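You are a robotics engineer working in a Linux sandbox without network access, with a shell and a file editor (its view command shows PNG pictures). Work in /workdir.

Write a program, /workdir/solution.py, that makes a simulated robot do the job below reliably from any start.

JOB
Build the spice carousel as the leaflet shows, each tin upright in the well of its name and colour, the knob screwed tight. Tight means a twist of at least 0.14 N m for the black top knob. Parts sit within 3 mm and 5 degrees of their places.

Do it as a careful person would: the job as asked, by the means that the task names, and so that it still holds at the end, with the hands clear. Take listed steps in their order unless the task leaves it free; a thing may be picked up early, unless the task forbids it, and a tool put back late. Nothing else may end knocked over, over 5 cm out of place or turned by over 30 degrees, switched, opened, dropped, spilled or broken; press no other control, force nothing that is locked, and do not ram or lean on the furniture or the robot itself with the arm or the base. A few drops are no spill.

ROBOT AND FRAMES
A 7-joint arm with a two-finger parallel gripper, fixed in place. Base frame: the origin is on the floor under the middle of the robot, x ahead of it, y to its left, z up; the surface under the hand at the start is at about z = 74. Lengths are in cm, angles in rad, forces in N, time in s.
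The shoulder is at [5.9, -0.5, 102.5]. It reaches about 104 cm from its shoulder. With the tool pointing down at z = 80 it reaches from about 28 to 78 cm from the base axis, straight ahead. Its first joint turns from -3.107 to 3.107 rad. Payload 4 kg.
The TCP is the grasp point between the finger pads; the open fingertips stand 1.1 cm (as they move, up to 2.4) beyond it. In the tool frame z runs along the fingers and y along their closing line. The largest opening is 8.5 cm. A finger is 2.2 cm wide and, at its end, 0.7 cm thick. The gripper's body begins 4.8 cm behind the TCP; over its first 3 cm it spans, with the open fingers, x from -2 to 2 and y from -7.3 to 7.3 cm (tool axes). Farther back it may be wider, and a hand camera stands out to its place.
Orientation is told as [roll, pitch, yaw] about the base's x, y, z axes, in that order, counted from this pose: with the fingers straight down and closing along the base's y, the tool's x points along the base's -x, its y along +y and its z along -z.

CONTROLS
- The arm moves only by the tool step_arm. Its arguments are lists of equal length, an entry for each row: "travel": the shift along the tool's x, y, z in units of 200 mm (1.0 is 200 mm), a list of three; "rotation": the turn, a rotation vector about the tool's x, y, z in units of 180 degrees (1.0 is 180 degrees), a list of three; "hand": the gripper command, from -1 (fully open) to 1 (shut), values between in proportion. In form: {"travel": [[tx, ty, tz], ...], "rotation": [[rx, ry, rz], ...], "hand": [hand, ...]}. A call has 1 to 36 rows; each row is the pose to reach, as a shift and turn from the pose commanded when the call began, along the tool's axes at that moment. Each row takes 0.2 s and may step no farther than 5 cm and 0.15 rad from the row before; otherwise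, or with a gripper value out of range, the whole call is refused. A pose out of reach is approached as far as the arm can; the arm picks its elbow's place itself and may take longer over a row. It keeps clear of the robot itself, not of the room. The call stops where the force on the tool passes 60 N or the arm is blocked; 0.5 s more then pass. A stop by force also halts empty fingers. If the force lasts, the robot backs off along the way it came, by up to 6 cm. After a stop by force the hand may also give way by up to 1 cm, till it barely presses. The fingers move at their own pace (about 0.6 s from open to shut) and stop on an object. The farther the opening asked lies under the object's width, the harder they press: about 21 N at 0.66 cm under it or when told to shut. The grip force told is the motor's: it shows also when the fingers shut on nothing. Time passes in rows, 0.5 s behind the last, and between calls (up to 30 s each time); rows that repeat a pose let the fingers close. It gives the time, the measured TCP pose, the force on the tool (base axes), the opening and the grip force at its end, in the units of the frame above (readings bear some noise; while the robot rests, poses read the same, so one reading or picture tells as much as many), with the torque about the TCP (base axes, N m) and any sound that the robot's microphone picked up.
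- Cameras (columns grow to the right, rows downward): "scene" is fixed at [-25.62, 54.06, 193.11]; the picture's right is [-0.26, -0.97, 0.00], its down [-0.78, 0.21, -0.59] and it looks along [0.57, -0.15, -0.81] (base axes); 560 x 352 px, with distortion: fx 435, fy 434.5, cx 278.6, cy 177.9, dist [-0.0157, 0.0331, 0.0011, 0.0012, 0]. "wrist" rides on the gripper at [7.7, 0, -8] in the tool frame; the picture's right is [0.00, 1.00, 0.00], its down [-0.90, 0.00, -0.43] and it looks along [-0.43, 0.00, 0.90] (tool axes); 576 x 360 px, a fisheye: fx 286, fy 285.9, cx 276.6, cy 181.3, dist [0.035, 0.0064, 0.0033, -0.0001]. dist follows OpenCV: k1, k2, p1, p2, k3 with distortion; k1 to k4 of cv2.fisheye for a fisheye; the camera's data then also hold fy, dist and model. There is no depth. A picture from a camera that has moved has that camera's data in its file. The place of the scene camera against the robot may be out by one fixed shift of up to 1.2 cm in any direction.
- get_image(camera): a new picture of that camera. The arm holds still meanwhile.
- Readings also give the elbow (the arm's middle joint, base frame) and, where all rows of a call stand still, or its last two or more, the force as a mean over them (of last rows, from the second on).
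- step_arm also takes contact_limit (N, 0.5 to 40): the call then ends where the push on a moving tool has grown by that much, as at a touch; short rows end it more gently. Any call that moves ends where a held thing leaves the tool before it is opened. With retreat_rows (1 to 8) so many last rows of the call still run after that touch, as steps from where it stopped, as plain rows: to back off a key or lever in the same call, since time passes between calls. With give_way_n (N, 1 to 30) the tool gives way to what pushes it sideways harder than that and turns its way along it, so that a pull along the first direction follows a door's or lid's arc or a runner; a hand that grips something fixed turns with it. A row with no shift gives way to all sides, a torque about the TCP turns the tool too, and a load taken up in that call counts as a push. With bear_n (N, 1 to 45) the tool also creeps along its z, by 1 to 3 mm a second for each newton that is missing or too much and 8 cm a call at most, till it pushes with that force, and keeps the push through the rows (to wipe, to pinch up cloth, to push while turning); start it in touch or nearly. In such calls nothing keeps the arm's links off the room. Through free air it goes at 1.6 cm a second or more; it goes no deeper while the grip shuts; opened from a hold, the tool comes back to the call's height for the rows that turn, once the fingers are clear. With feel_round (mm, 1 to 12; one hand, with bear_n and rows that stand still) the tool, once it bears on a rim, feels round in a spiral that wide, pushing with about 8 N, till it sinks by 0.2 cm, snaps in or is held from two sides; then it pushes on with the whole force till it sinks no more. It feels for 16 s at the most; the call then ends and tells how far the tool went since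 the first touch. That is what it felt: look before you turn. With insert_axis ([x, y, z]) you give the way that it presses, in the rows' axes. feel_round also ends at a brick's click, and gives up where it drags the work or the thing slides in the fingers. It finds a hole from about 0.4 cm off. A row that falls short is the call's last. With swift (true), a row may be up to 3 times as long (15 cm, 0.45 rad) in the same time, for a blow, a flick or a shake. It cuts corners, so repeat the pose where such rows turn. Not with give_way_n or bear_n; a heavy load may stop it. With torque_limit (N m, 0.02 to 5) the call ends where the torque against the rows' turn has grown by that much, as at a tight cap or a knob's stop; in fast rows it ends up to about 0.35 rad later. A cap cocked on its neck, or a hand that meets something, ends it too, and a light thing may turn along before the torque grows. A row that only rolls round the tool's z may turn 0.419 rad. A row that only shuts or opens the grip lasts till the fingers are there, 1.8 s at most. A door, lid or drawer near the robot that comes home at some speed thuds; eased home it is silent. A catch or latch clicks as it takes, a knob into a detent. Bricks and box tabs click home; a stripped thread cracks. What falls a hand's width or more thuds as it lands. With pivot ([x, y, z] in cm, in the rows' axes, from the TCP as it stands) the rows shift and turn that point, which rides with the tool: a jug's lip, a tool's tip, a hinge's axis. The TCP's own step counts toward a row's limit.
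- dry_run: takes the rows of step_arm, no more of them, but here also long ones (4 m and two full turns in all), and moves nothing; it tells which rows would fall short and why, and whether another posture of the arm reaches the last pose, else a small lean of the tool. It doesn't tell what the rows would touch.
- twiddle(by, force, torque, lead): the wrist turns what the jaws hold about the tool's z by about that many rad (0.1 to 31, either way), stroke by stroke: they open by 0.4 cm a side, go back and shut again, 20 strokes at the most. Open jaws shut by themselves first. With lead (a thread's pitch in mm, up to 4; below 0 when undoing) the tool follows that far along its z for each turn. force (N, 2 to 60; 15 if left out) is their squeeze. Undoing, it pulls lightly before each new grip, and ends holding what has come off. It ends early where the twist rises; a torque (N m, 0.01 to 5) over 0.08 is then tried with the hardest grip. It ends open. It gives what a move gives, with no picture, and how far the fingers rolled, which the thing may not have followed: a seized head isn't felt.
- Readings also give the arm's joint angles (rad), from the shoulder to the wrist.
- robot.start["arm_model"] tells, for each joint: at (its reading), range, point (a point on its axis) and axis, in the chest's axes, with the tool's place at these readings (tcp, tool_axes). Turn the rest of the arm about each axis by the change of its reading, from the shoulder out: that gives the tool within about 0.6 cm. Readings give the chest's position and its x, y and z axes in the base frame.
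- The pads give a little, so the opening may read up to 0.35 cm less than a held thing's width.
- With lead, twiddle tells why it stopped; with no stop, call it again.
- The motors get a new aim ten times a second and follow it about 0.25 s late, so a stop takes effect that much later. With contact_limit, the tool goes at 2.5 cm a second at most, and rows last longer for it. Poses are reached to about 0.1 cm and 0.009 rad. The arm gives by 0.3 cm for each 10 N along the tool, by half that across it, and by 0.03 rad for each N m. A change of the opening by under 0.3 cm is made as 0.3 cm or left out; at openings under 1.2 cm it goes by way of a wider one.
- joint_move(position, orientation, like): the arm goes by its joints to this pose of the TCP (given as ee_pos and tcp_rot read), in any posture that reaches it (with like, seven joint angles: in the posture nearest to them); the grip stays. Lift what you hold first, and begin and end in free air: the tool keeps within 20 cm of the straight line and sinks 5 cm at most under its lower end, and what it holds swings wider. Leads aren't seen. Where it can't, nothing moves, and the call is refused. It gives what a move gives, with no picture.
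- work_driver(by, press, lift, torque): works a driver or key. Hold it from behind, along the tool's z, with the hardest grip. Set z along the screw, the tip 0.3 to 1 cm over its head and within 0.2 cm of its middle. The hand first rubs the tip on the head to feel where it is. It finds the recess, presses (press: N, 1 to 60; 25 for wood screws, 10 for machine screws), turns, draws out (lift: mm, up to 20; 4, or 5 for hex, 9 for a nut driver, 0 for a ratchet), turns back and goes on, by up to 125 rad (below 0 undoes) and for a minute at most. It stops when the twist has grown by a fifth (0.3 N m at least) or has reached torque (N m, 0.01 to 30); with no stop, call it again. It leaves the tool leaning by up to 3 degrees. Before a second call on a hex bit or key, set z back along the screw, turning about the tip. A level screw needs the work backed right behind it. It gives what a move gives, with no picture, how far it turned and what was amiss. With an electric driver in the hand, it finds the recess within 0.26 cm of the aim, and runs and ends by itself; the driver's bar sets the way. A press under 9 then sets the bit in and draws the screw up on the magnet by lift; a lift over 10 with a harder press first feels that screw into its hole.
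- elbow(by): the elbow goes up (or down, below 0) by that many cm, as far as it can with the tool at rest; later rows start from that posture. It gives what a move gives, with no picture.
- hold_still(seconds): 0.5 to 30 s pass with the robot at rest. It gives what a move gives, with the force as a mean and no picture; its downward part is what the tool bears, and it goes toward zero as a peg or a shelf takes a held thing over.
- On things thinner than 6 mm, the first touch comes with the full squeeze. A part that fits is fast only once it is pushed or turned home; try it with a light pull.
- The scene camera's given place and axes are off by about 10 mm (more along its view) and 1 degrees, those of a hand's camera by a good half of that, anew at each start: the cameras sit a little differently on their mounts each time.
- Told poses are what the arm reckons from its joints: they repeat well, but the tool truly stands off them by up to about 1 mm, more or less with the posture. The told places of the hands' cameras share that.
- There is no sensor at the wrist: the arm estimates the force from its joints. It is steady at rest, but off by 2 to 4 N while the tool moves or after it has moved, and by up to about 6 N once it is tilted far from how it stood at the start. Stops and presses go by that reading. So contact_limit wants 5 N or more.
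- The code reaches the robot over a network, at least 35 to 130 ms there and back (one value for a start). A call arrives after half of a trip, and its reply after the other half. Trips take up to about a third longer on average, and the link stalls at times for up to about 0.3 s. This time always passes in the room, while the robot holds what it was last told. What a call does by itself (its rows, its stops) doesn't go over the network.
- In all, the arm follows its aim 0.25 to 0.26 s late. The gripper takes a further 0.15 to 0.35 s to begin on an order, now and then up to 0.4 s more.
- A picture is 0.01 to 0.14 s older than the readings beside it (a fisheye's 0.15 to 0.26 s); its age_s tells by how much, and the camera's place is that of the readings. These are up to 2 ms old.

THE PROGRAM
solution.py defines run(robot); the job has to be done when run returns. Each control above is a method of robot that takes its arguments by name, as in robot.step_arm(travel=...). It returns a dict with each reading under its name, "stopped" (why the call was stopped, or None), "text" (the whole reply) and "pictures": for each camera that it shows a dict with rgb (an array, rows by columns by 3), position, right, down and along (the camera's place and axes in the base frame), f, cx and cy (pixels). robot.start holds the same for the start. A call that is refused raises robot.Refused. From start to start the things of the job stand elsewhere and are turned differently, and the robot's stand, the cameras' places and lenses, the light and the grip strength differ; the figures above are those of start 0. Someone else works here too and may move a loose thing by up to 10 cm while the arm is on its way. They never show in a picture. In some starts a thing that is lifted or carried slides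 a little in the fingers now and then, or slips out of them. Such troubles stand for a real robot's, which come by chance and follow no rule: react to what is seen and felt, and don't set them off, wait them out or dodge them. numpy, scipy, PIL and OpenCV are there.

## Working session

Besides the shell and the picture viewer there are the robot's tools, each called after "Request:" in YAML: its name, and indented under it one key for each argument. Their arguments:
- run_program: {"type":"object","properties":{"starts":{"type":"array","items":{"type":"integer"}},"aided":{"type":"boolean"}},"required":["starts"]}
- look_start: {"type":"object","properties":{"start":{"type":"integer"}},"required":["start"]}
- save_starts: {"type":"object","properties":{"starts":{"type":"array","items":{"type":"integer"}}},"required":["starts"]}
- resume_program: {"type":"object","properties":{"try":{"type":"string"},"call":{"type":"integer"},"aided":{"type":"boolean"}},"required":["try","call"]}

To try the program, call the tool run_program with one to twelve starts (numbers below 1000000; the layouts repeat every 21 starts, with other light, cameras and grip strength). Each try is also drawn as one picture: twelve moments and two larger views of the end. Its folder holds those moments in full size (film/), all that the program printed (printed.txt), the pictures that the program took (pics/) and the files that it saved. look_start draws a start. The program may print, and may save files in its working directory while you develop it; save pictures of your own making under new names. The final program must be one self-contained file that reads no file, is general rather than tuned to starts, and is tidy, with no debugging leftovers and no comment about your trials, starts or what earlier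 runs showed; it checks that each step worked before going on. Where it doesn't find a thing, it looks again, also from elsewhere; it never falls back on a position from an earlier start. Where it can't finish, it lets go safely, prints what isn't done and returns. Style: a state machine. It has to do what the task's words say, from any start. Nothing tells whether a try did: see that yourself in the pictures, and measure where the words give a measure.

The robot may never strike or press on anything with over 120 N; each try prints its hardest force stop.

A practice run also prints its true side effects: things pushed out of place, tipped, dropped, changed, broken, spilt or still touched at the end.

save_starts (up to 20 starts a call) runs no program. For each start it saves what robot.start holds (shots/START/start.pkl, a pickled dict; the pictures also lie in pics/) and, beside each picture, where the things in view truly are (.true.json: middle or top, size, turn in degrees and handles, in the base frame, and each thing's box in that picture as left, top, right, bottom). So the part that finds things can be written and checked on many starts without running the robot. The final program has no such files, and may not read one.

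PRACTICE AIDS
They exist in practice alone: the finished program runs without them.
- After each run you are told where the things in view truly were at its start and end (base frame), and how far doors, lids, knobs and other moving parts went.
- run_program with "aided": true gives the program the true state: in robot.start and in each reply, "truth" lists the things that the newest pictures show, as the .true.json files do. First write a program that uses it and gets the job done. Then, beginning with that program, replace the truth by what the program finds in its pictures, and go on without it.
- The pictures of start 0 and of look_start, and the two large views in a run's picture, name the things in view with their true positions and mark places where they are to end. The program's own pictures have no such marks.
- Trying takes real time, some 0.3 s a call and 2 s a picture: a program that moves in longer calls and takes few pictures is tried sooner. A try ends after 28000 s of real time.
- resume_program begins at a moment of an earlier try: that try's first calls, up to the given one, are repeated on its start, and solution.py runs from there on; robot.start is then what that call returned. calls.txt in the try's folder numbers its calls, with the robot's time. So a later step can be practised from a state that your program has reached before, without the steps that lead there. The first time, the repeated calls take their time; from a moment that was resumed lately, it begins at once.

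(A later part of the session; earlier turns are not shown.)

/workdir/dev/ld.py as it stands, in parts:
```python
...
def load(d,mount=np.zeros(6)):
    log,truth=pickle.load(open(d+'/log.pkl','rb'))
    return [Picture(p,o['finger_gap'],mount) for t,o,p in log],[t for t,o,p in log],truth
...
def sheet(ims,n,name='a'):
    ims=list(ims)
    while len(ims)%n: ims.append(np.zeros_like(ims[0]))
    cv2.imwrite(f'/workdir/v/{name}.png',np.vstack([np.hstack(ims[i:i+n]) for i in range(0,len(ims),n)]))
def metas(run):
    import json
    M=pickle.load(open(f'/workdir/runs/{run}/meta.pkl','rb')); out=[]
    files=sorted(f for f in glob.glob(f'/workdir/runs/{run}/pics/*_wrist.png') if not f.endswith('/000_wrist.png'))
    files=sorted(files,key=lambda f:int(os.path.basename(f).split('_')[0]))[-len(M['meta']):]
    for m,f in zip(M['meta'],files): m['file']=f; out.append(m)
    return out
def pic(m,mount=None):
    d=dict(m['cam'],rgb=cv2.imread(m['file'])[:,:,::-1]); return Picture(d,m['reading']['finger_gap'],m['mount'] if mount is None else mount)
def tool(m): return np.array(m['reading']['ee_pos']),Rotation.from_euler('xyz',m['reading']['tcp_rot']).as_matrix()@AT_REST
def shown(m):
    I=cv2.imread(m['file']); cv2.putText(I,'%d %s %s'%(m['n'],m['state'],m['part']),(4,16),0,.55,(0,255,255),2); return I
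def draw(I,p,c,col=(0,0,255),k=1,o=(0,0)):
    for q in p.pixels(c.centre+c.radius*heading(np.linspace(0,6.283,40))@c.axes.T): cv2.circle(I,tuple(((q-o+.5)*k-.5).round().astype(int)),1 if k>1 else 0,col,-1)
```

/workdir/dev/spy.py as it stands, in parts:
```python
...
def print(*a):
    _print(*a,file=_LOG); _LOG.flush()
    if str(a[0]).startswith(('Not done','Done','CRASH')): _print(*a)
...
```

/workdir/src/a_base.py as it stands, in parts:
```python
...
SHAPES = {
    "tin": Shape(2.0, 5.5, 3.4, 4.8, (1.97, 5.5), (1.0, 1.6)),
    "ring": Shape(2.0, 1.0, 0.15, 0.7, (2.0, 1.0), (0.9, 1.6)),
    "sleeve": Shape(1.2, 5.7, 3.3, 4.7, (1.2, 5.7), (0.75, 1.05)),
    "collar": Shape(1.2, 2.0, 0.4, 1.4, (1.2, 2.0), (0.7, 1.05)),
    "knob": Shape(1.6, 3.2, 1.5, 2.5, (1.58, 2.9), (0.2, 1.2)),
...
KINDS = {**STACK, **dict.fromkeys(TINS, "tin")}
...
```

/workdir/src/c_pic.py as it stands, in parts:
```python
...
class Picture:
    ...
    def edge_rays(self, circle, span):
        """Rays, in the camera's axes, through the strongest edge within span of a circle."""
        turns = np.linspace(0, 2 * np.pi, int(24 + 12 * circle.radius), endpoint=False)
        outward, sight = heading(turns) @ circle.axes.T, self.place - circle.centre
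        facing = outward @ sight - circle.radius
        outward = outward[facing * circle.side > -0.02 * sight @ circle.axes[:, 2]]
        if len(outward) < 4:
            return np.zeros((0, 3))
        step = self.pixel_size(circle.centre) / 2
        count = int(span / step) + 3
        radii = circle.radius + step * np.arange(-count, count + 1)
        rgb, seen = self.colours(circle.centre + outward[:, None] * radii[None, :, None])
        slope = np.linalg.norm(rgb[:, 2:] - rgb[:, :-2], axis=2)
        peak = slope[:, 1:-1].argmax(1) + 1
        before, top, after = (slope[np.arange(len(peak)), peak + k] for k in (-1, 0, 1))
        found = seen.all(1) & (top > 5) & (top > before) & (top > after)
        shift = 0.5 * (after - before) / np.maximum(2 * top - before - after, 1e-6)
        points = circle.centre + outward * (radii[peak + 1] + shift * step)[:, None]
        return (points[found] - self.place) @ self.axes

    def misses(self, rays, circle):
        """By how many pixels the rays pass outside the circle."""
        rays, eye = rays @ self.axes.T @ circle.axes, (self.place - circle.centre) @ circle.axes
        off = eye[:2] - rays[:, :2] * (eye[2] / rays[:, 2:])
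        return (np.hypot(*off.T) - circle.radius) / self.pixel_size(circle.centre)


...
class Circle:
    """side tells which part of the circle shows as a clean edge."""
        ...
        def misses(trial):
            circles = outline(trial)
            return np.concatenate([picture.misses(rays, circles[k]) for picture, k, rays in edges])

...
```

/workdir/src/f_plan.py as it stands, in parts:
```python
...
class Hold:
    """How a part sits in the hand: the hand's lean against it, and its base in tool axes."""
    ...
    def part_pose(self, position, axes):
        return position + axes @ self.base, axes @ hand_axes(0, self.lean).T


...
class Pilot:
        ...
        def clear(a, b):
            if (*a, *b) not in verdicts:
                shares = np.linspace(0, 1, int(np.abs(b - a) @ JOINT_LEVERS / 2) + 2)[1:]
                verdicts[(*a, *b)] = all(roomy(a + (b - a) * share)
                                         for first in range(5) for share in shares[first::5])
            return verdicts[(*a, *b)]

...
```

View /workdir/v/a.png

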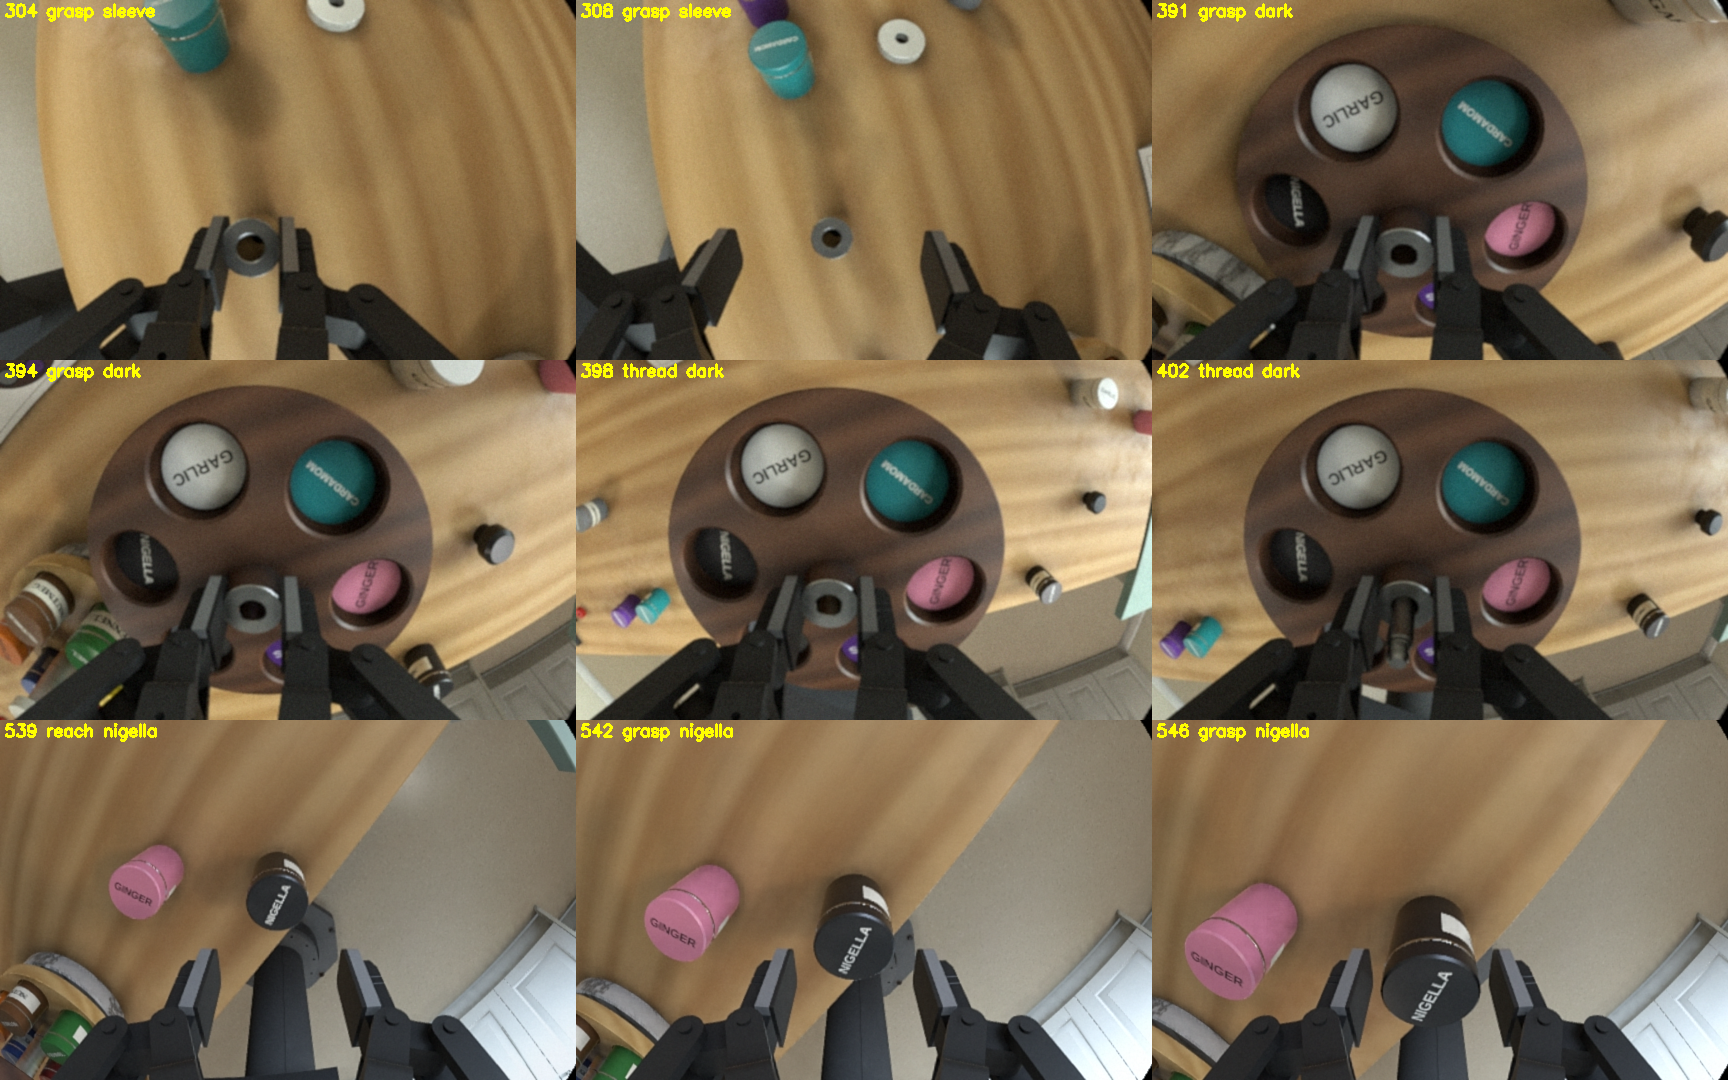

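```bash
cd /workdir && python3 - <<'E'
exec(open('/workdir/dev/ld.py').read())
ms=[m for r in('016_start0','016_start3') for m in metas(r) if m['state'] in('seat_tin','thread','set_down') and m['reading']['finger_force']>5]
print([(m['n'],m['part'],round(np.degrees(m['hold'][0]))) for m in ms])
seen=set(); ims=[]
for m in ms:
    key=(m['part'],round(m['hold'][0],2))
    if key in seen or m['part'] in('pale','dark'): continue
    seen.add(key); p=pic(m); h=Hold(*m['hold']); base,ax=h.part_pose(*tool(m)); sh=SHAPES[KINDS[m['part']]]
    I=cv2.resize(shown(m)[130:330,170:340],None,fx=2.5,fy=2.5,interpolation=cv2.INTER_CUBIC)
    for r,z in (sh.rim,(sh.radius,0)): draw(I,p,Circle(base+z*ax[:,2],r,0,ax),k=2.5,o=np.array([170,130]))
    cs,_=cv2.findContours(cv2.resize(p.clear[130:330,170:340],None,fx=2.5,fy=2.5,interpolation=cv2.INTER_NEAREST),cv2.RETR_LIST,cv2.CHAIN_APPROX_NONE); cv2.drawContours(I,cs,-1,(0,255,0),1)
    ims.append(I)
sheet(ims[:12],4)
for r in('016_start0',):
    T=dict(pickle.load(open(f'runs/{r}/meta.pkl','rb'))['truths'])
    for m in metas(r):
        if m['n'] in(391,394,398,402):
            t=[t for t in T[m['n']] if 'dark' in t['name']]; pos,ax=tool(m); print(m['n'],t,(np.array(t[0]['middle'])-pos)@ax)
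E
```

```text
[(61, 'first ring', 55), (65, 'first ring', 55), (91, 'pale', 50), (95, 'pale', 50), (122, 'caraway', 0), (149, 'mace', 0), (178, 'nutmeg', 0), (204, 'fennel', 0), (232, 'turmeric', 0), (259, 'chilli', 40), (283, 'chilli', 0), (339, 'sleeve', 30), (343, 'sleeve', 30), (368, 'second ring', 30), (372, 'second ring', 30), (398, 'dark', 0), (402, 'dark', 0), (63, 'first ring', 55), (67, 'first ring', 55), (92, 'pale', 50), (96, 'pale', 50), (122, 'caraway', 0), (149, 'mace', 0), (178, 'nutmeg', 0), (205, 'fennel', 0), (209, 'fennel', 0), (236, 'turmeric', 0), (265, 'chilli', 0), (293, 'sleeve', 35), (297, 'sleeve', 35), (321, 'second ring', 30), (325, 'second ring', 30), (350, 'dark', 0), (354, 'dark', 0), (378, 'mustard', 0), (382, 'mustard', 0)]Traceback (most recent call last):
  File "<stdin>", line 18, in <module>
KeyError: 'middle'
```

View /workdir/v/a.png

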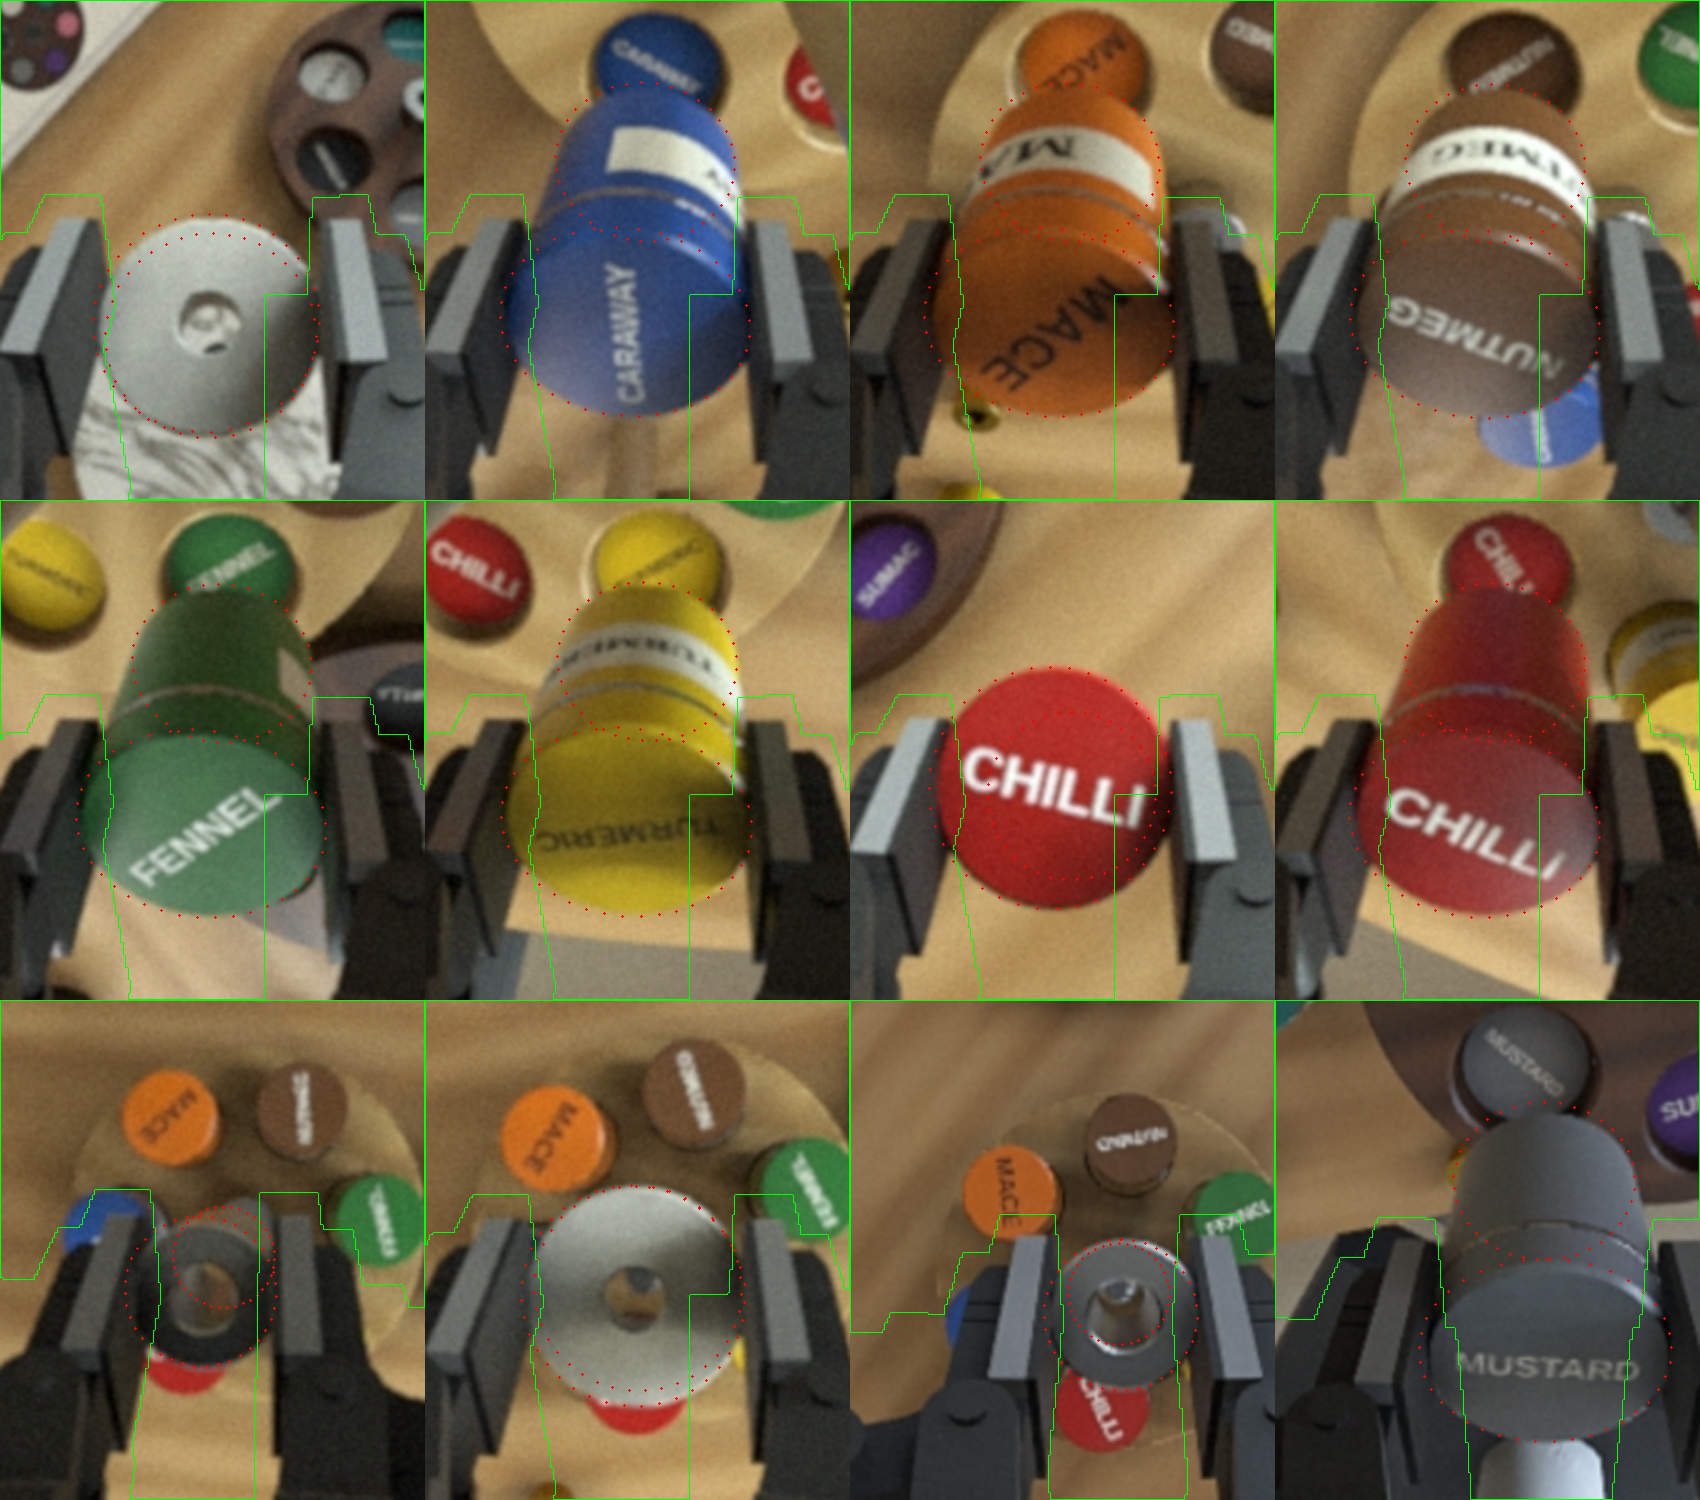

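```bash
cd /workdir && cat > dev/slides.py <<'E'
exec(open('/workdir/dev/ld.py').read())
NAME={'pale':'pale wooden turntable','dark':'dark wooden turntable','sleeve':'long steel spacer','collar':'brass collar','knob':'black top knob','first ring':'white bearing ring','second ring':'white bearing ring'}
def truth_of(T,m,near):
    ts=[t for t in T.get(m['n'],[]) if t['name']==NAME.get(m['part'],m['part']+' tin')]
    return min(ts,key=lambda t:np.linalg.norm(mid(t)-near)) if ts else None
def mid(t): return np.array(t.get('center',t.get('middle',t.get('centre'))),float)
if __name__=='__main__':
  for r in sys.argv[1:]:
    T=dict(pickle.load(open(f'runs/{r}/meta.pkl','rb'))['truths'])
    print(list(T.values())[-1][0])
    for m in metas(r):
        if m['reading']['finger_force']>5 and m['reading']['finger_gap']>1:
            base,ax=Hold(*m['hold']).part_pose(*tool(m)); c=base+ax[:,2]*SHAPES[KINDS[m['part']]].height/2
            t=truth_of(T,m,c)
            if t: print(r,m['n'],m['state'],m['part'],(mid(t)-c)@ax,{k:v for k,v in t.items() if k not in('name','box','center','middle','centre')})
E
python3 dev/slides.py 016_start0 016_start3 | cut -c1-200
```

```text
{'name': 'carousel foot', 'centre': [58.1, 34.0, 84.3], 'size': [16.0, 16.0, 20.6], 'yaw': 145.0, 'tilt': 0, 'foot_top_z': [74.0, 94.6]}
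016_start0 54 grasp first ring [-33.36  20.42   0.02] {'size': [4.0, 4.0, 1.0], 'yaw': 40.0, 'tilt': 0, 'foot_top_z': [74.0, 75.0]}
016_start0 57 grasp first ring [-33.33  20.38  -7.92] {'size': [4.0, 4.0, 1.0], 'yaw': 40.0, 'tilt': 0, 'foot_top_z': [74.0, 75.0]}
016_start0 61 thread first ring [-32.34  17.84 -22.54] {'size': [4.0, 4.0, 1.0], 'yaw': 40.0, 'tilt': 0, 'foot_top_z': [74.0, 75.0]}
016_start0 65 thread first ring [-32.41  17.74  -2.39] {'size': [4.0, 4.0, 1.0], 'yaw': 40.0, 'tilt': 0, 'foot_top_z': [74.0, 75.0]}
016_start0 84 grasp pale [-0.15 -0.01 -0.04] {'size': [17.4, 17.4, 3.6], 'yaw': -47.0, 'tilt': 0, 'foot_top_z': [74.0, 77.6]}
016_start0 87 grasp pale [-0.16 -0.12 -0.08] {'size': [17.4, 17.4, 3.6], 'yaw': -47.0, 'tilt': 0, 'foot_top_z': [81.9, 85.6]}
016_start0 91 thread pale [-0.19 -0.05 -0.03] {'size': [17.4, 17.4, 3.6], 'yaw': -68.0, 'tilt': 0, 'foot_top_z': [96.5, 100.3]}
016_start0 95 thread pale [-0.14 -0.11 -0.02] {'size': [17.4, 17.4, 3.6], 'yaw': -68.0, 'tilt': 0, 'foot_top_z': [77.5, 81.1]}
016_start0 114 grasp caraway [-0.12  0.    0.01] {'size': [4.0, 4.0, 5.5], 'yaw': 19.0, 'tilt': 0, 'foot_top_z': [74.0, 79.5]}
016_start0 117 grasp caraway [-0.06  0.07 -0.06] {'size': [4.0, 4.0, 5.5], 'yaw': 19.0, 'tilt': 0, 'foot_top_z': [82.0, 87.5]}
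016_start0 122 seat_tin caraway [-0.03 -0.02 -0.06] {'size': [4.0, 4.0, 5.5], 'yaw': -6.0, 'tilt': 0, 'foot_top_z': [84.7, 90.2]}
016_start0 142 grasp mace [-0.07  0.05  0.02] {'size': [4.0, 4.0, 5.5], 'yaw': -147.0, 'tilt': 0, 'foot_top_z': [74.0, 79.5]}
016_start0 145 grasp mace [-0.03  0.09 -0.08] {'size': [4.0, 4.0, 5.5], 'yaw': -147.0, 'tilt': 0, 'foot_top_z': [82.0, 87.5]}
016_start0 149 seat_tin mace [-0.06  0.09 -0.08] {'size': [4.0, 4.0, 5.5], 'yaw': 180.0, 'tilt': 0, 'foot_top_z': [84.7, 90.2]}
016_start0 171 grasp nutmeg [-0.09  0.01  0.03] {'size': [4.0, 4.0, 5.5], 'yaw': 128.0, 'tilt': 0, 'foot_top_z': [74.0, 79.5]}
016_start0 174 grasp nutmeg [-0.06  0.02 -0.03] {'size': [4.0, 4.0, 5.5], 'yaw': 128.0, 'tilt': 0, 'foot_top_z': [81.9, 87.5]}
016_start0 178 seat_tin nutmeg [-0.04 -0.01 -0.  ] {'size': [4.0, 4.0, 5.5], 'yaw': 51.0, 'tilt': 0, 'foot_top_z': [84.7, 90.2]}
016_start0 198 grasp fennel [0.   0.07 0.01] {'size': [4.0, 4.0, 5.5], 'yaw': -53.0, 'tilt': 0, 'foot_top_z': [74.0, 79.5]}
016_start0 201 grasp fennel [-0.01  0.07 -0.04] {'size': [4.0, 4.0, 5.5], 'yaw': -53.0, 'tilt': 0, 'foot_top_z': [81.9, 87.5]}
016_start0 204 seat_tin fennel [ 0.06  0.09 -0.09] {'size': [4.0, 4.0, 5.5], 'yaw': 62.0, 'tilt': 0, 'foot_top_z': [84.7, 90.2]}
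016_start0 226 grasp turmeric [-0.01  0.02 -0.07] {'size': [4.0, 4.0, 5.5], 'yaw': 142.0, 'tilt': 0, 'foot_top_z': [74.0, 79.5]}
016_start0 229 grasp turmeric [0.01 0.01 0.01] {'size': [4.0, 4.0, 5.5], 'yaw': 142.0, 'tilt': 0, 'foot_top_z': [82.0, 87.5]}
016_start0 232 seat_tin turmeric [ 0.05  0.1  -0.02] {'size': [4.0, 4.0, 5.5], 'yaw': 150.0, 'tilt': 0, 'foot_top_z': [84.7, 90.2]}
016_start0 253 grasp chilli [-0.01 -0.01  0.03] {'size': [4.0, 4.0, 5.5], 'yaw': -91.0, 'tilt': 0, 'foot_top_z': [74.0, 79.5]}
016_start0 256 grasp chilli [-0.   -0.    0.03] {'size': [4.0, 4.0, 5.5], 'yaw': -91.0, 'tilt': 0, 'foot_top_z': [82.0, 87.5]}
016_start0 259 set_down chilli [-0.02  0.03 -0.01] {'size': [4.0, 4.0, 5.5], 'yaw': -108.0, 'tilt': 1, 'foot_top_z': [81.9, 87.5]}
016_start0 276 grasp chilli [ 0.02  0.   -0.01] {'size': [4.0, 4.0, 5.5], 'yaw': -108.0, 'tilt': 0, 'foot_top_z': [74.0, 79.5]}
016_start0 279 grasp chilli [-0.   -0.01 -0.04] {'size': [4.0, 4.0, 5.5], 'yaw': -108.0, 'tilt': 0, 'foot_top_z': [81.9, 87.5]}
016_start0 283 seat_tin chilli [0.06 0.01 0.02] {'size': [4.0, 4.0, 5.5], 'yaw': -39.0, 'tilt': 0, 'foot_top_z': [84.7, 90.2]}
016_start0 361 grasp second ring [0.08 0.1  0.02] {'size': [4.0, 4.0, 1.0], 'yaw': 39.0, 'tilt': 0, 'foot_top_z': [74.0, 75.0]}
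016_start0 364 grasp second ring [ 0.07  0.06 -0.01] {'size': [4.0, 4.0, 1.0], 'yaw': 39.0, 'tilt': 0, 'foot_top_z': [82.0, 83.0]}
016_start0 368 thread second ring [ 0.01  0.05 -0.01] {'size': [4.0, 4.0, 1.0], 'yaw': -70.0, 'tilt': 0, 'foot_top_z': [96.6, 97.6]}
016_start0 372 thread second ring [-0.02 -0.03 -0.02] {'size': [4.0, 4.0, 1.0], 'yaw': -70.0, 'tilt': 0, 'foot_top_z': [86.9, 87.9]}
016_start0 391 grasp dark [ 0.02  0.09 -0.02] {'size': [17.4, 17.4, 3.6], 'yaw': -50.0, 'tilt': 0, 'foot_top_z': [74.0, 77.6]}
016_start0 394 grasp dark [ 0.    0.12 -0.28] {'size': [17.4, 17.4, 3.6], 'yaw': -50.0, 'tilt': 0, 'foot_top_z': [81.7, 85.3]}
016_start0 398 thread dark [-0.04 -0.   -0.7 ] {'size': [17.4, 17.4, 3.6], 'yaw': -34.0, 'tilt': 0, 'foot_top_z': [95.8, 99.6]}
016_start0 402 thread dark [-0.13  0.06 -0.64] {'size': [17.4, 17.4, 3.6], 'yaw': -35.0, 'tilt': 1, 'foot_top_z': [87.8, 91.6]}
{'name': 'carousel foot', 'centre': [43.3, 19.8, 84.3], 'size': [16.0, 16.0, 20.6], 'yaw': -40.0, 'tilt': 0, 'foot_top_z': [74.0, 94.6]}
016_start3 57 grasp first ring [-39.11  60.83  -0.03] {'size': [4.0, 4.0, 1.0], 'yaw': 113.0, 'tilt': 0, 'foot_top_z': [74.0, 75.0]}
016_start3 60 grasp first ring [-39.09  60.79  -7.97] {'size': [4.0, 4.0, 1.0], 'yaw': 113.0, 'tilt': 0, 'foot_top_z': [74.0, 75.0]}
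016_start3 63 thread first ring [ 40.     4.68 -22.71] {'size': [4.0, 4.0, 1.0], 'yaw': 113.0, 'tilt': 0, 'foot_top_z': [74.0, 75.0]}
016_start3 67 thread first ring [40.    4.68 -2.74] {'size': [4.0, 4.0, 1.0], 'yaw': 113.0, 'tilt': 0, 'foot_top_z': [74.0, 75.0]}
016_start3 85 grasp pale [ 0.01 -0.02  0.01] {'size': [17.4, 17.4, 3.6], 'yaw': -43.0, 'tilt': 0, 'foot_top_z': [74.0, 77.6]}
016_start3 88 grasp pale [-0.02 -0.07 -0.04] {'size': [17.4, 17.4, 3.6], 'yaw': -43.0, 'tilt': 0, 'foot_top_z': [81.9, 85.6]}
016_start3 92 thread pale [-0.01  0.02 -0.  ] {'size': [17.4, 17.4, 3.6], 'yaw': -109.0, 'tilt': 0, 'foot_top_z': [96.5, 100.2]}
016_start3 96 thread pale [ 0.01 -0.03 -0.02] {'size': [17.4, 17.4, 3.6], 'yaw': -109.0, 'tilt': 0, 'foot_top_z': [77.5, 81.1]}
016_start3 114 grasp caraway [-0.08 -0.04 -0.07] {'size': [4.0, 4.0, 5.5], 'yaw': -32.0, 'tilt': 0, 'foot_top_z': [74.0, 79.5]}
016_start3 117 grasp caraway [-0.05 -0.03 -0.02] {'size': [4.0, 4.0, 5.5], 'yaw': -32.0, 'tilt': 0, 'foot_top_z': [82.0, 87.5]}
016_start3 122 seat_tin caraway [-0.08 -0.04 -0.  ] {'size': [4.0, 4.0, 5.5], 'yaw': -14.0, 'tilt': 0, 'foot_top_z': [84.7, 90.2]}
016_start3 142 grasp mace [ 0.01 -0.05  0.06] {'size': [4.0, 4.0, 5.5], 'yaw': -118.0, 'tilt': 0, 'foot_top_z': [74.0, 79.5]}
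016_start3 145 grasp mace [-0.07 -0.05  0.06] {'size': [4.0, 4.0, 5.5], 'yaw': -118.0, 'tilt': 0, 'foot_top_z': [82.0, 87.5]}
016_start3 149 seat_tin mace [ 0.   -0.06  0.03] {'size': [4.0, 4.0, 5.5], 'yaw': 175.0, 'tilt': 0, 'foot_top_z': [84.7, 90.2]}
016_start3 170 grasp nutmeg [ 0.04 -0.02 -0.  ] {'size': [4.0, 4.0, 5.5], 'yaw': -145.0, 'tilt': 0, 'foot_top_z': [74.0, 79.5]}
016_start3 173 grasp nutmeg [ 0.01  0.01 -0.04] {'size': [4.0, 4.0, 5.5], 'yaw': -145.0, 'tilt': 0, 'foot_top_z': [81.9, 87.5]}
016_start3 178 seat_tin nutmeg [ 0.01  0.06 -0.  ] {'size': [4.0, 4.0, 5.5], 'yaw': 89.0, 'tilt': 0, 'foot_top_z': [84.7, 90.2]}
016_start3 198 grasp fennel [-0.14 -0.01 -0.09] {'size': [4.0, 4.0, 5.5], 'yaw': -180.0, 'tilt': 0, 'foot_top_z': [74.0, 79.5]}
016_start3 201 grasp fennel [-0.12  0.01 -0.03] {'size': [4.0, 4.0, 5.5], 'yaw': -180.0, 'tilt': 0, 'foot_top_z': [82.0, 87.5]}
016_start3 205 seat_tin fennel [-0.15 -0.02 -0.04] {'size': [4.0, 4.0, 5.5], 'yaw': -91.0, 'tilt': 0, 'foot_top_z': [84.7, 90.3]}
016_start3 209 seat_tin fennel [-0.14 -0.03 -0.05] {'size': [4.0, 4.0, 5.5], 'yaw': -91.0, 'tilt': 1, 'foot_top_z': [78.8, 84.4]}
016_start3 229 grasp turmeric [ 0.02 -0.06  0.02] {'size': [4.0, 4.0, 5.5], 'yaw': -123.0, 'tilt': 0, 'foot_top_z': [74.0, 79.5]}
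016_start3 232 grasp turmeric [-0.04  0.   -0.03] {'size': [4.0, 4.0, 5.5], 'yaw': -123.0, 'tilt': 0, 'foot_top_z': [82.0, 87.5]}
016_start3 236 seat_tin turmeric [ 0.04 -0.04 -0.03] {'size': [4.0, 4.0, 5.5], 'yaw': 157.0, 'tilt': 0, 'foot_top_z': [84.7, 90.3]}
016_start3 257 grasp chilli [-0.12 -0.05 -0.06] {'size': [4.0, 4.0, 5.5], 'yaw': 134.0, 'tilt': 0, 'foot_top_z': [74.0, 79.5]}
016_start3 260 grasp chilli [-0.2  -0.04  0.01] {'size': [4.0, 4.0, 5.5], 'yaw': 134.0, 'tilt': 0, 'foot_top_z': [82.0, 87.5]}
016_start3 265 seat_tin chilli [-0.12  0.01 -0.02] {'size': [4.0, 4.0, 5.5], 'yaw': -164.0, 'tilt': 0, 'foot_top_z': [84.7, 90.3]}
016_start3 315 grasp second ring [ 0.04  0.02 -0.  ] {'size': [4.0, 4.0, 1.0], 'yaw': 113.0, 'tilt': 0, 'foot_top_z': [74.0, 75.0]}
016_start3 318 grasp second ring [ 0.02 -0.04  0.02] {'size': [4.0, 4.0, 1.0], 'yaw': 113.0, 'tilt': 0, 'foot_top_z': [82.0, 83.0]}
016_start3 321 thread second ring [0.   0.   0.03] {'size': [4.0, 4.0, 1.0], 'yaw': 92.0, 'tilt': 0, 'foot_top_z': [96.6, 97.6]}
016_start3 325 thread second ring [0.   0.03 0.01] {'size': [4.0, 4.0, 1.0], 'yaw': 92.0, 'tilt': 0, 'foot_top_z': [86.9, 87.9]}
016_start3 343 grasp dark [ 0.06 -0.1   0.  ] {'size': [17.4, 17.4, 3.6], 'yaw': -51.0, 'tilt': 0, 'foot_top_z': [74.0, 77.6]}
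016_start3 346 grasp dark [-0.03 -0.02  0.03] {'size': [17.4, 17.4, 3.6], 'yaw': -51.0, 'tilt': 0, 'foot_top_z': [81.9, 85.6]}
016_start3 350 thread dark [ 0.01 -0.05 -0.03] {'size': [17.4, 17.4, 3.6], 'yaw': -39.0, 'tilt': 0, 'foot_top_z': [96.5, 100.3]}
016_start3 354 thread dark [-0.03 -0.05 -0.02] {'size': [17.4, 17.4, 3.6], 'yaw': -39.0, 'tilt': 0, 'foot_top_z': [87.9, 91.5]}
016_start3 372 grasp mustard [-0.1   0.01 -0.06] {'size': [4.0, 4.0, 5.5], 'yaw': -15.0, 'tilt': 0, 'foot_top_z': [74.0, 79.5]}
016_start3 375 grasp mustard [-0.12  0.01 -0.04] {'size': [4.0, 4.0, 5.5], 'yaw': -15.0, 'tilt': 0, 'foot_top_z': [82.0, 87.5]}
016_start3 378 seat_tin mustard [-0.16  0.   -0.03] {'size': [4.0, 4.0, 5.5], 'yaw': -62.0, 'tilt': 0, 'foot_top_z': [95.0, 100.5]}
016_start3 382 seat_tin mustard [-0.22 -0.06 -0.02] {'size': [4.0, 4.0, 5.5], 'yaw': -62.0, 'tilt': 2, 'foot_top_z': [89.5, 95.1]}
```

```bash
cd /workdir && python3 - <<'E'
p='src/c_pic.py'; s=open(p).read()
s=s.replace("""        found = seen.all(1) & (top > 5) & (top > before) & (top > after)
""","""        found = seen.all(1) & (top > 5) & (top > before) & (top > after)
""")
open(p,'w').write(s)
E
cat > /tmp/t.py <<'E'
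exec(open('/workdir/dev/slides.py').read().split("if __name__")[0])
ED={'tin':[(1.97,5.5,-1),(1.97,5.5,1),(2.0,0,1)],'ring':[(2,1,-1),(2,0,1),(.53,1,0)],'sleeve':[(1.2,5.7,0),(.55,5.7,0),(1.2,0,1)]}
for r in ('016_start0','016_start3','013_start9','013_start1'):
    T=dict(pickle.load(open(f'runs/{r}/meta.pkl','rb'))['truths'])
    for m in metas(r):
        k=KINDS.get(m['part'])
        if m['reading']['finger_force']>5 and m['reading']['finger_gap']>1 and k in ED:
            p=pic(m); p.clear[:]=1
            base,ax=Hold(*m['hold']).part_pose(*tool(m)); c=base+ax[:,2]*SHAPES[k].height/2
            t=truth_of(T,m,c); d=(mid(t)-c)@ax if t else np.zeros(3)
            out=[]
            for rad,z,side in ED[k]:
                C=Circle(base+z*ax[:,2],rad,side,ax); rays=p.edge_rays(C,.25)
                if len(rays)<6: out.append('--'); continue
                f=least_squares(lambda v:np.r_[p.misses(rays,Circle(C.centre+ax@[v[0],v[1],0],rad+v[2],side,ax)),v[2]*3],[0,0,0],loss='cauchy',f_scale=.5)
                out.append('%s n%2d/%2d'%(np.array2string(f.x,formatter={'float':lambda x:'%5.2f'%x}),(abs(f.fun)<.7).sum(),len(rays)))
            print(r[4:],m['n'],m['part'][:6],round(np.degrees(m['hold'][0])),d[:2] if abs(d).max()<1 else '',*out)
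E
python3 /tmp/t.py | awk 'NR%2==0' | head -60
```

```text
start0 57 first  55  [-0.04 -0.08 -0.02] n28/35 [ 0.13  0.02  0.06] n16/16 [-0.05 -0.07  0.02] n30/30
start0 65 first  55  [-0.06 -0.08  0.00] n19/32 [ 0.33  0.12  0.27] n 8/16 [ 0.01 -0.01  0.09] n14/24
start0 117 carawa 0 [-0.06  0.07] [-0.06 -0.07 -0.05] n18/26 [-0.50  0.18  0.37] n 9/17 [-0.18 -0.06  0.00] n22/21
start0 142 mace 0 [-0.07  0.05] [-0.04 -0.07 -0.05] n21/27 [ 0.21 -0.04 -0.14] n11/17 [-0.17 -0.02  0.06] n17/20
start0 149 mace 0 [-0.06  0.09] [-0.08 -0.05 -0.08] n18/25 [-0.34  0.17  0.26] n11/17 [-0.10 -0.08 -0.01] n16/19
start0 174 nutmeg 0 [-0.06  0.02] [-0.07 -0.07 -0.05] n16/26 [ 0.06 -0.04 -0.03] n 5/15 [-0.13 -0.05 -0.01] n21/20
start0 198 fennel 0 [0.   0.07] [-0.01 -0.07 -0.06] n18/25 [-0.30  0.05  0.19] n10/16 [-0.15 -0.05  0.03] n19/20
start0 204 fennel 0 [0.06 0.09] [-0.03 -0.03 -0.09] n15/27 [-0.04 -0.03 -0.05] n18/19 [-0.08 -0.02 -0.01] n14/21
start0 229 turmer 0 [0.01 0.01] [ 0.03 -0.07 -0.04] n20/26 [ 0.07 -0.01 -0.10] n12/18 [-0.10 -0.03  0.04] n22/21
start0 253 chilli 40 [-0.01 -0.01] [-0.00 -0.06 -0.00] n35/46 -- --
start0 259 chilli 40 [-0.02  0.03] [-0.02 -0.08 -0.01] n28/44 -- --
start0 279 chilli 0 [-0.   -0.01] [ 0.04 -0.08 -0.03] n17/24 [-0.39  0.16  0.32] n 9/16 [-0.10 -0.07  0.00] n22/21
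start0 304 sleeve 30 [0. 0.] [ 0.02 -0.03  0.00] n15/37 [-0.02 -0.02 -0.01] n25/30 [-0.11 -0.20 -0.06] n 8/13
start0 335 sleeve 30 [0. 0.] [-0.03  0.02 -0.05] n19/37 [-0.01  0.01 -0.00] n20/30 [-0.16  0.02  0.14] n10/13
start0 343 sleeve 30 [0. 0.] [ 0.08 -0.13 -0.03] n13/30 [-0.01  0.01  0.02] n11/24 [-0.03 -0.09  0.07] n13/14
start0 364 second 30 [0.07 0.06] [-0.02 -0.05 -0.01] n31/47 [-0.05 -0.00  0.01] n 9/11 [-0.04 -0.04  0.03] n30/30
start0 372 second 30 [-0.02 -0.03] [-0.04 -0.10  0.01] n25/46 [-0.01 -0.09 -0.01] n12/11 [ 0.06 -0.06 -0.01] n12/24
start3 60 first  55  [ 0.00 -0.10 -0.05] n29/38 [ 0.05 -0.10 -0.01] n12/14 [-0.02 -0.12  0.04] n22/30
start3 67 first  55  [-0.01 -0.06 -0.02] n16/29 [ 0.07 -0.06  0.04] n15/14 [-0.03 -0.03 -0.03] n16/23
start3 117 carawa 0 [-0.05 -0.03] [-0.05 -0.09 -0.11] n21/28 [ 0.17 -0.12 -0.16] n 9/20 [-0.20 -0.10  0.01] n22/21
start3 142 mace 0 [ 0.01 -0.05] [ 0.01 -0.07 -0.08] n20/28 [ 0.26 -0.09 -0.16] n10/20 [-0.12 -0.08  0.01] n21/21
start3 149 mace 0 [ 0.   -0.06] [-0.05 -0.08 -0.10] n21/28 [-0.61 -0.02  0.45] n12/18 [-0.12 -0.08 -0.03] n17/21
start3 173 nutmeg 0 [0.01 0.01] [ 0.09 -0.04 -0.05] n18/27 [ 0.10 -0.03 -0.00] n12/18 [-0.09 -0.08 -0.02] n22/21
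start3 198 fennel 0 [-0.14 -0.01] [-0.06 -0.05 -0.12] n25/26 [ 0.02 -0.05 -0.03] n11/17 [-0.14 -0.05 -0.03] n19/21
start3 205 fennel 0 [-0.15 -0.02] [-0.10 -0.06 -0.11] n21/27 [ 0.11 -0.01 -0.13] n 8/18 [-0.15 -0.05 -0.05] n15/18
start3 229 turmer 0 [ 0.02 -0.06] [ 0.01 -0.09 -0.10] n18/23 [ 0.28 -0.07 -0.18] n12/19 [-0.14 -0.08  0.02] n19/21
start3 236 turmer 0 [ 0.04 -0.04] [-0.00 -0.09 -0.11] n22/28 [ 0.01 -0.09 -0.10] n15/20 [-0.08 -0.08 -0.03] n18/19
start3 260 chilli 0 [-0.2  -0.04] [-0.09 -0.05 -0.12] n23/27 [ 0.11 -0.11 -0.14] n11/19 [-0.20 -0.06 -0.02] n22/21
start3 286 sleeve 35 [0. 0.] [-0.03 -0.08  0.00] n23/36 [-0.02 -0.09  0.01] n20/30 [ 0.03 -0.06  0.06] n 7/ 6
start3 293 sleeve 35 [0. 0.] [ 0.00 -0.06  0.01] n18/34 [-0.00 -0.05 -0.01] n20/30 [ 0.05 -0.06  0.07] n 7/ 6
start3 315 second 30 [0.04 0.02] [ 0.02 -0.09 -0.02] n31/43 [-0.05 -0.10  0.04] n12/11 [ 0.02 -0.06  0.02] n24/30
start3 321 second 30 [0. 0.] [ 0.06 -0.07 -0.02] n22/43 [-0.02 -0.06  0.07] n13/12 [ 0.18 -0.04 -0.03] n21/30
start3 372 mustar 0 [-0.1   0.01] [-0.17 -0.09 -0.10] n24/28 [ 0.10 -0.07 -0.18] n10/19 [-0.18 -0.03 -0.08] n17/19
start3 378 mustar 0 [-0.16  0.  ] [-0.14 -0.05 -0.09] n18/27 [-0.13 -0.05 -0.09] n14/20 [-0.23 -0.05  0.00] n17/20
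start9 57 first  55 [0.07 0.04] [ 0.08 -0.04 -0.03] n27/35 [ 0.41 -0.12  0.18] n12/16 [ 0.09 -0.09  0.03] n29/30
start9 71 first  55 [ 0.04 -0.06] [ 0.06 -0.09 -0.02] n27/34 [ 0.33 -0.02  0.13] n17/16 [-0.09  0.09 -0.16] n18/26
start9 77 first  55 [ 0.04 -0.02] [ 0.01 -0.07 -0.04] n22/33 [ 0.31 -0.01  0.15] n14/16 [ 0.09 -0.07  0.06] n16/26
start9 146 carawa 0 [-0.18  0.04] [ 0.04 -0.04 -0.11] n20/26 [-0.46  0.02  0.32] n11/19 [-0.10 -0.01 -0.04] n19/21
start9 176 mace 0 [-0.02  0.04] [-0.09 -0.05 -0.06] n18/27 [-0.14 -0.02 -0.07] n12/18 [-0.25 -0.02  0.03] n19/21
start9 191 mace 0 [-0.03  0.03] [-0.12 -0.02 -0.08] n25/28 [-0.09 -0.02 -0.08] n22/21 [-0.22 -0.02  0.02] n16/20
start9 222 nutmeg 0 [-0.09  0.04] [-0.07 -0.06 -0.06] n21/27 [ 0.05 -0.04 -0.04] n 8/19 [-0.17 -0.05 -0.02] n15/18
start9 250 fennel 30 [-0.04  0.  ] [-0.01 -0.02 -0.01] n32/41 [-0.06 -0.04  0.05] n 6/ 7 [-0.78 -0.02  0.73] n 6/10
start9 262 fennel 30 [-0.07  0.  ] [ 0.00 -0.04 -0.01] n31/44 [ 0.04 -0.09 -0.03] n 8/ 8 [-0.03  0.04 -0.00] n 9/10
start1 65 first  55 [ 0.12 -0.02] [ 0.17 -0.03 -0.04] n25/34 [ 0.43 -0.04  0.15] n15/16 [-0.03 -0.02 -0.07] n23/28
start1 126 carawa 0 [-0.12  0.08] [-0.16 -0.04 -0.10] n23/28 [-0.12 -0.03 -0.09] n15/19 [-0.24 -0.09 -0.04] n17/16
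start1 139 carawa 0 [-0.09  0.04] [-0.15 -0.04 -0.10] n21/27 [-0.12 -0.04 -0.08] n17/20 [-0.26 -0.04  0.01] n15/21
start1 166 mace 0 [-0.01  0.03] [-0.11 -0.02 -0.09] n21/28 [-0.11 -0.02 -0.07] n14/18 [-0.11  0.01 -0.03] n18/20
start1 197 nutmeg 0 [-0.04  0.09] [-0.15 -0.00 -0.08] n24/27 [ 0.01  0.03 -0.10] n14/19 [-0.10  0.01 -0.11] n19/21
start1 210 nutmeg 0 [-0.   -0.04] [-0.19 -0.06 -0.08] n22/28 [-0.21 -0.05 -0.07] n10/13 [-0.51 -0.14  0.29] n 9/17
start1 235 fennel 20 [-0.09  0.11] [-0.04 -0.09  0.01] n24/33 [ 0.40 -0.10 -0.19] n11/15 [-0.02 -0.02 -0.08] n 8/15
```

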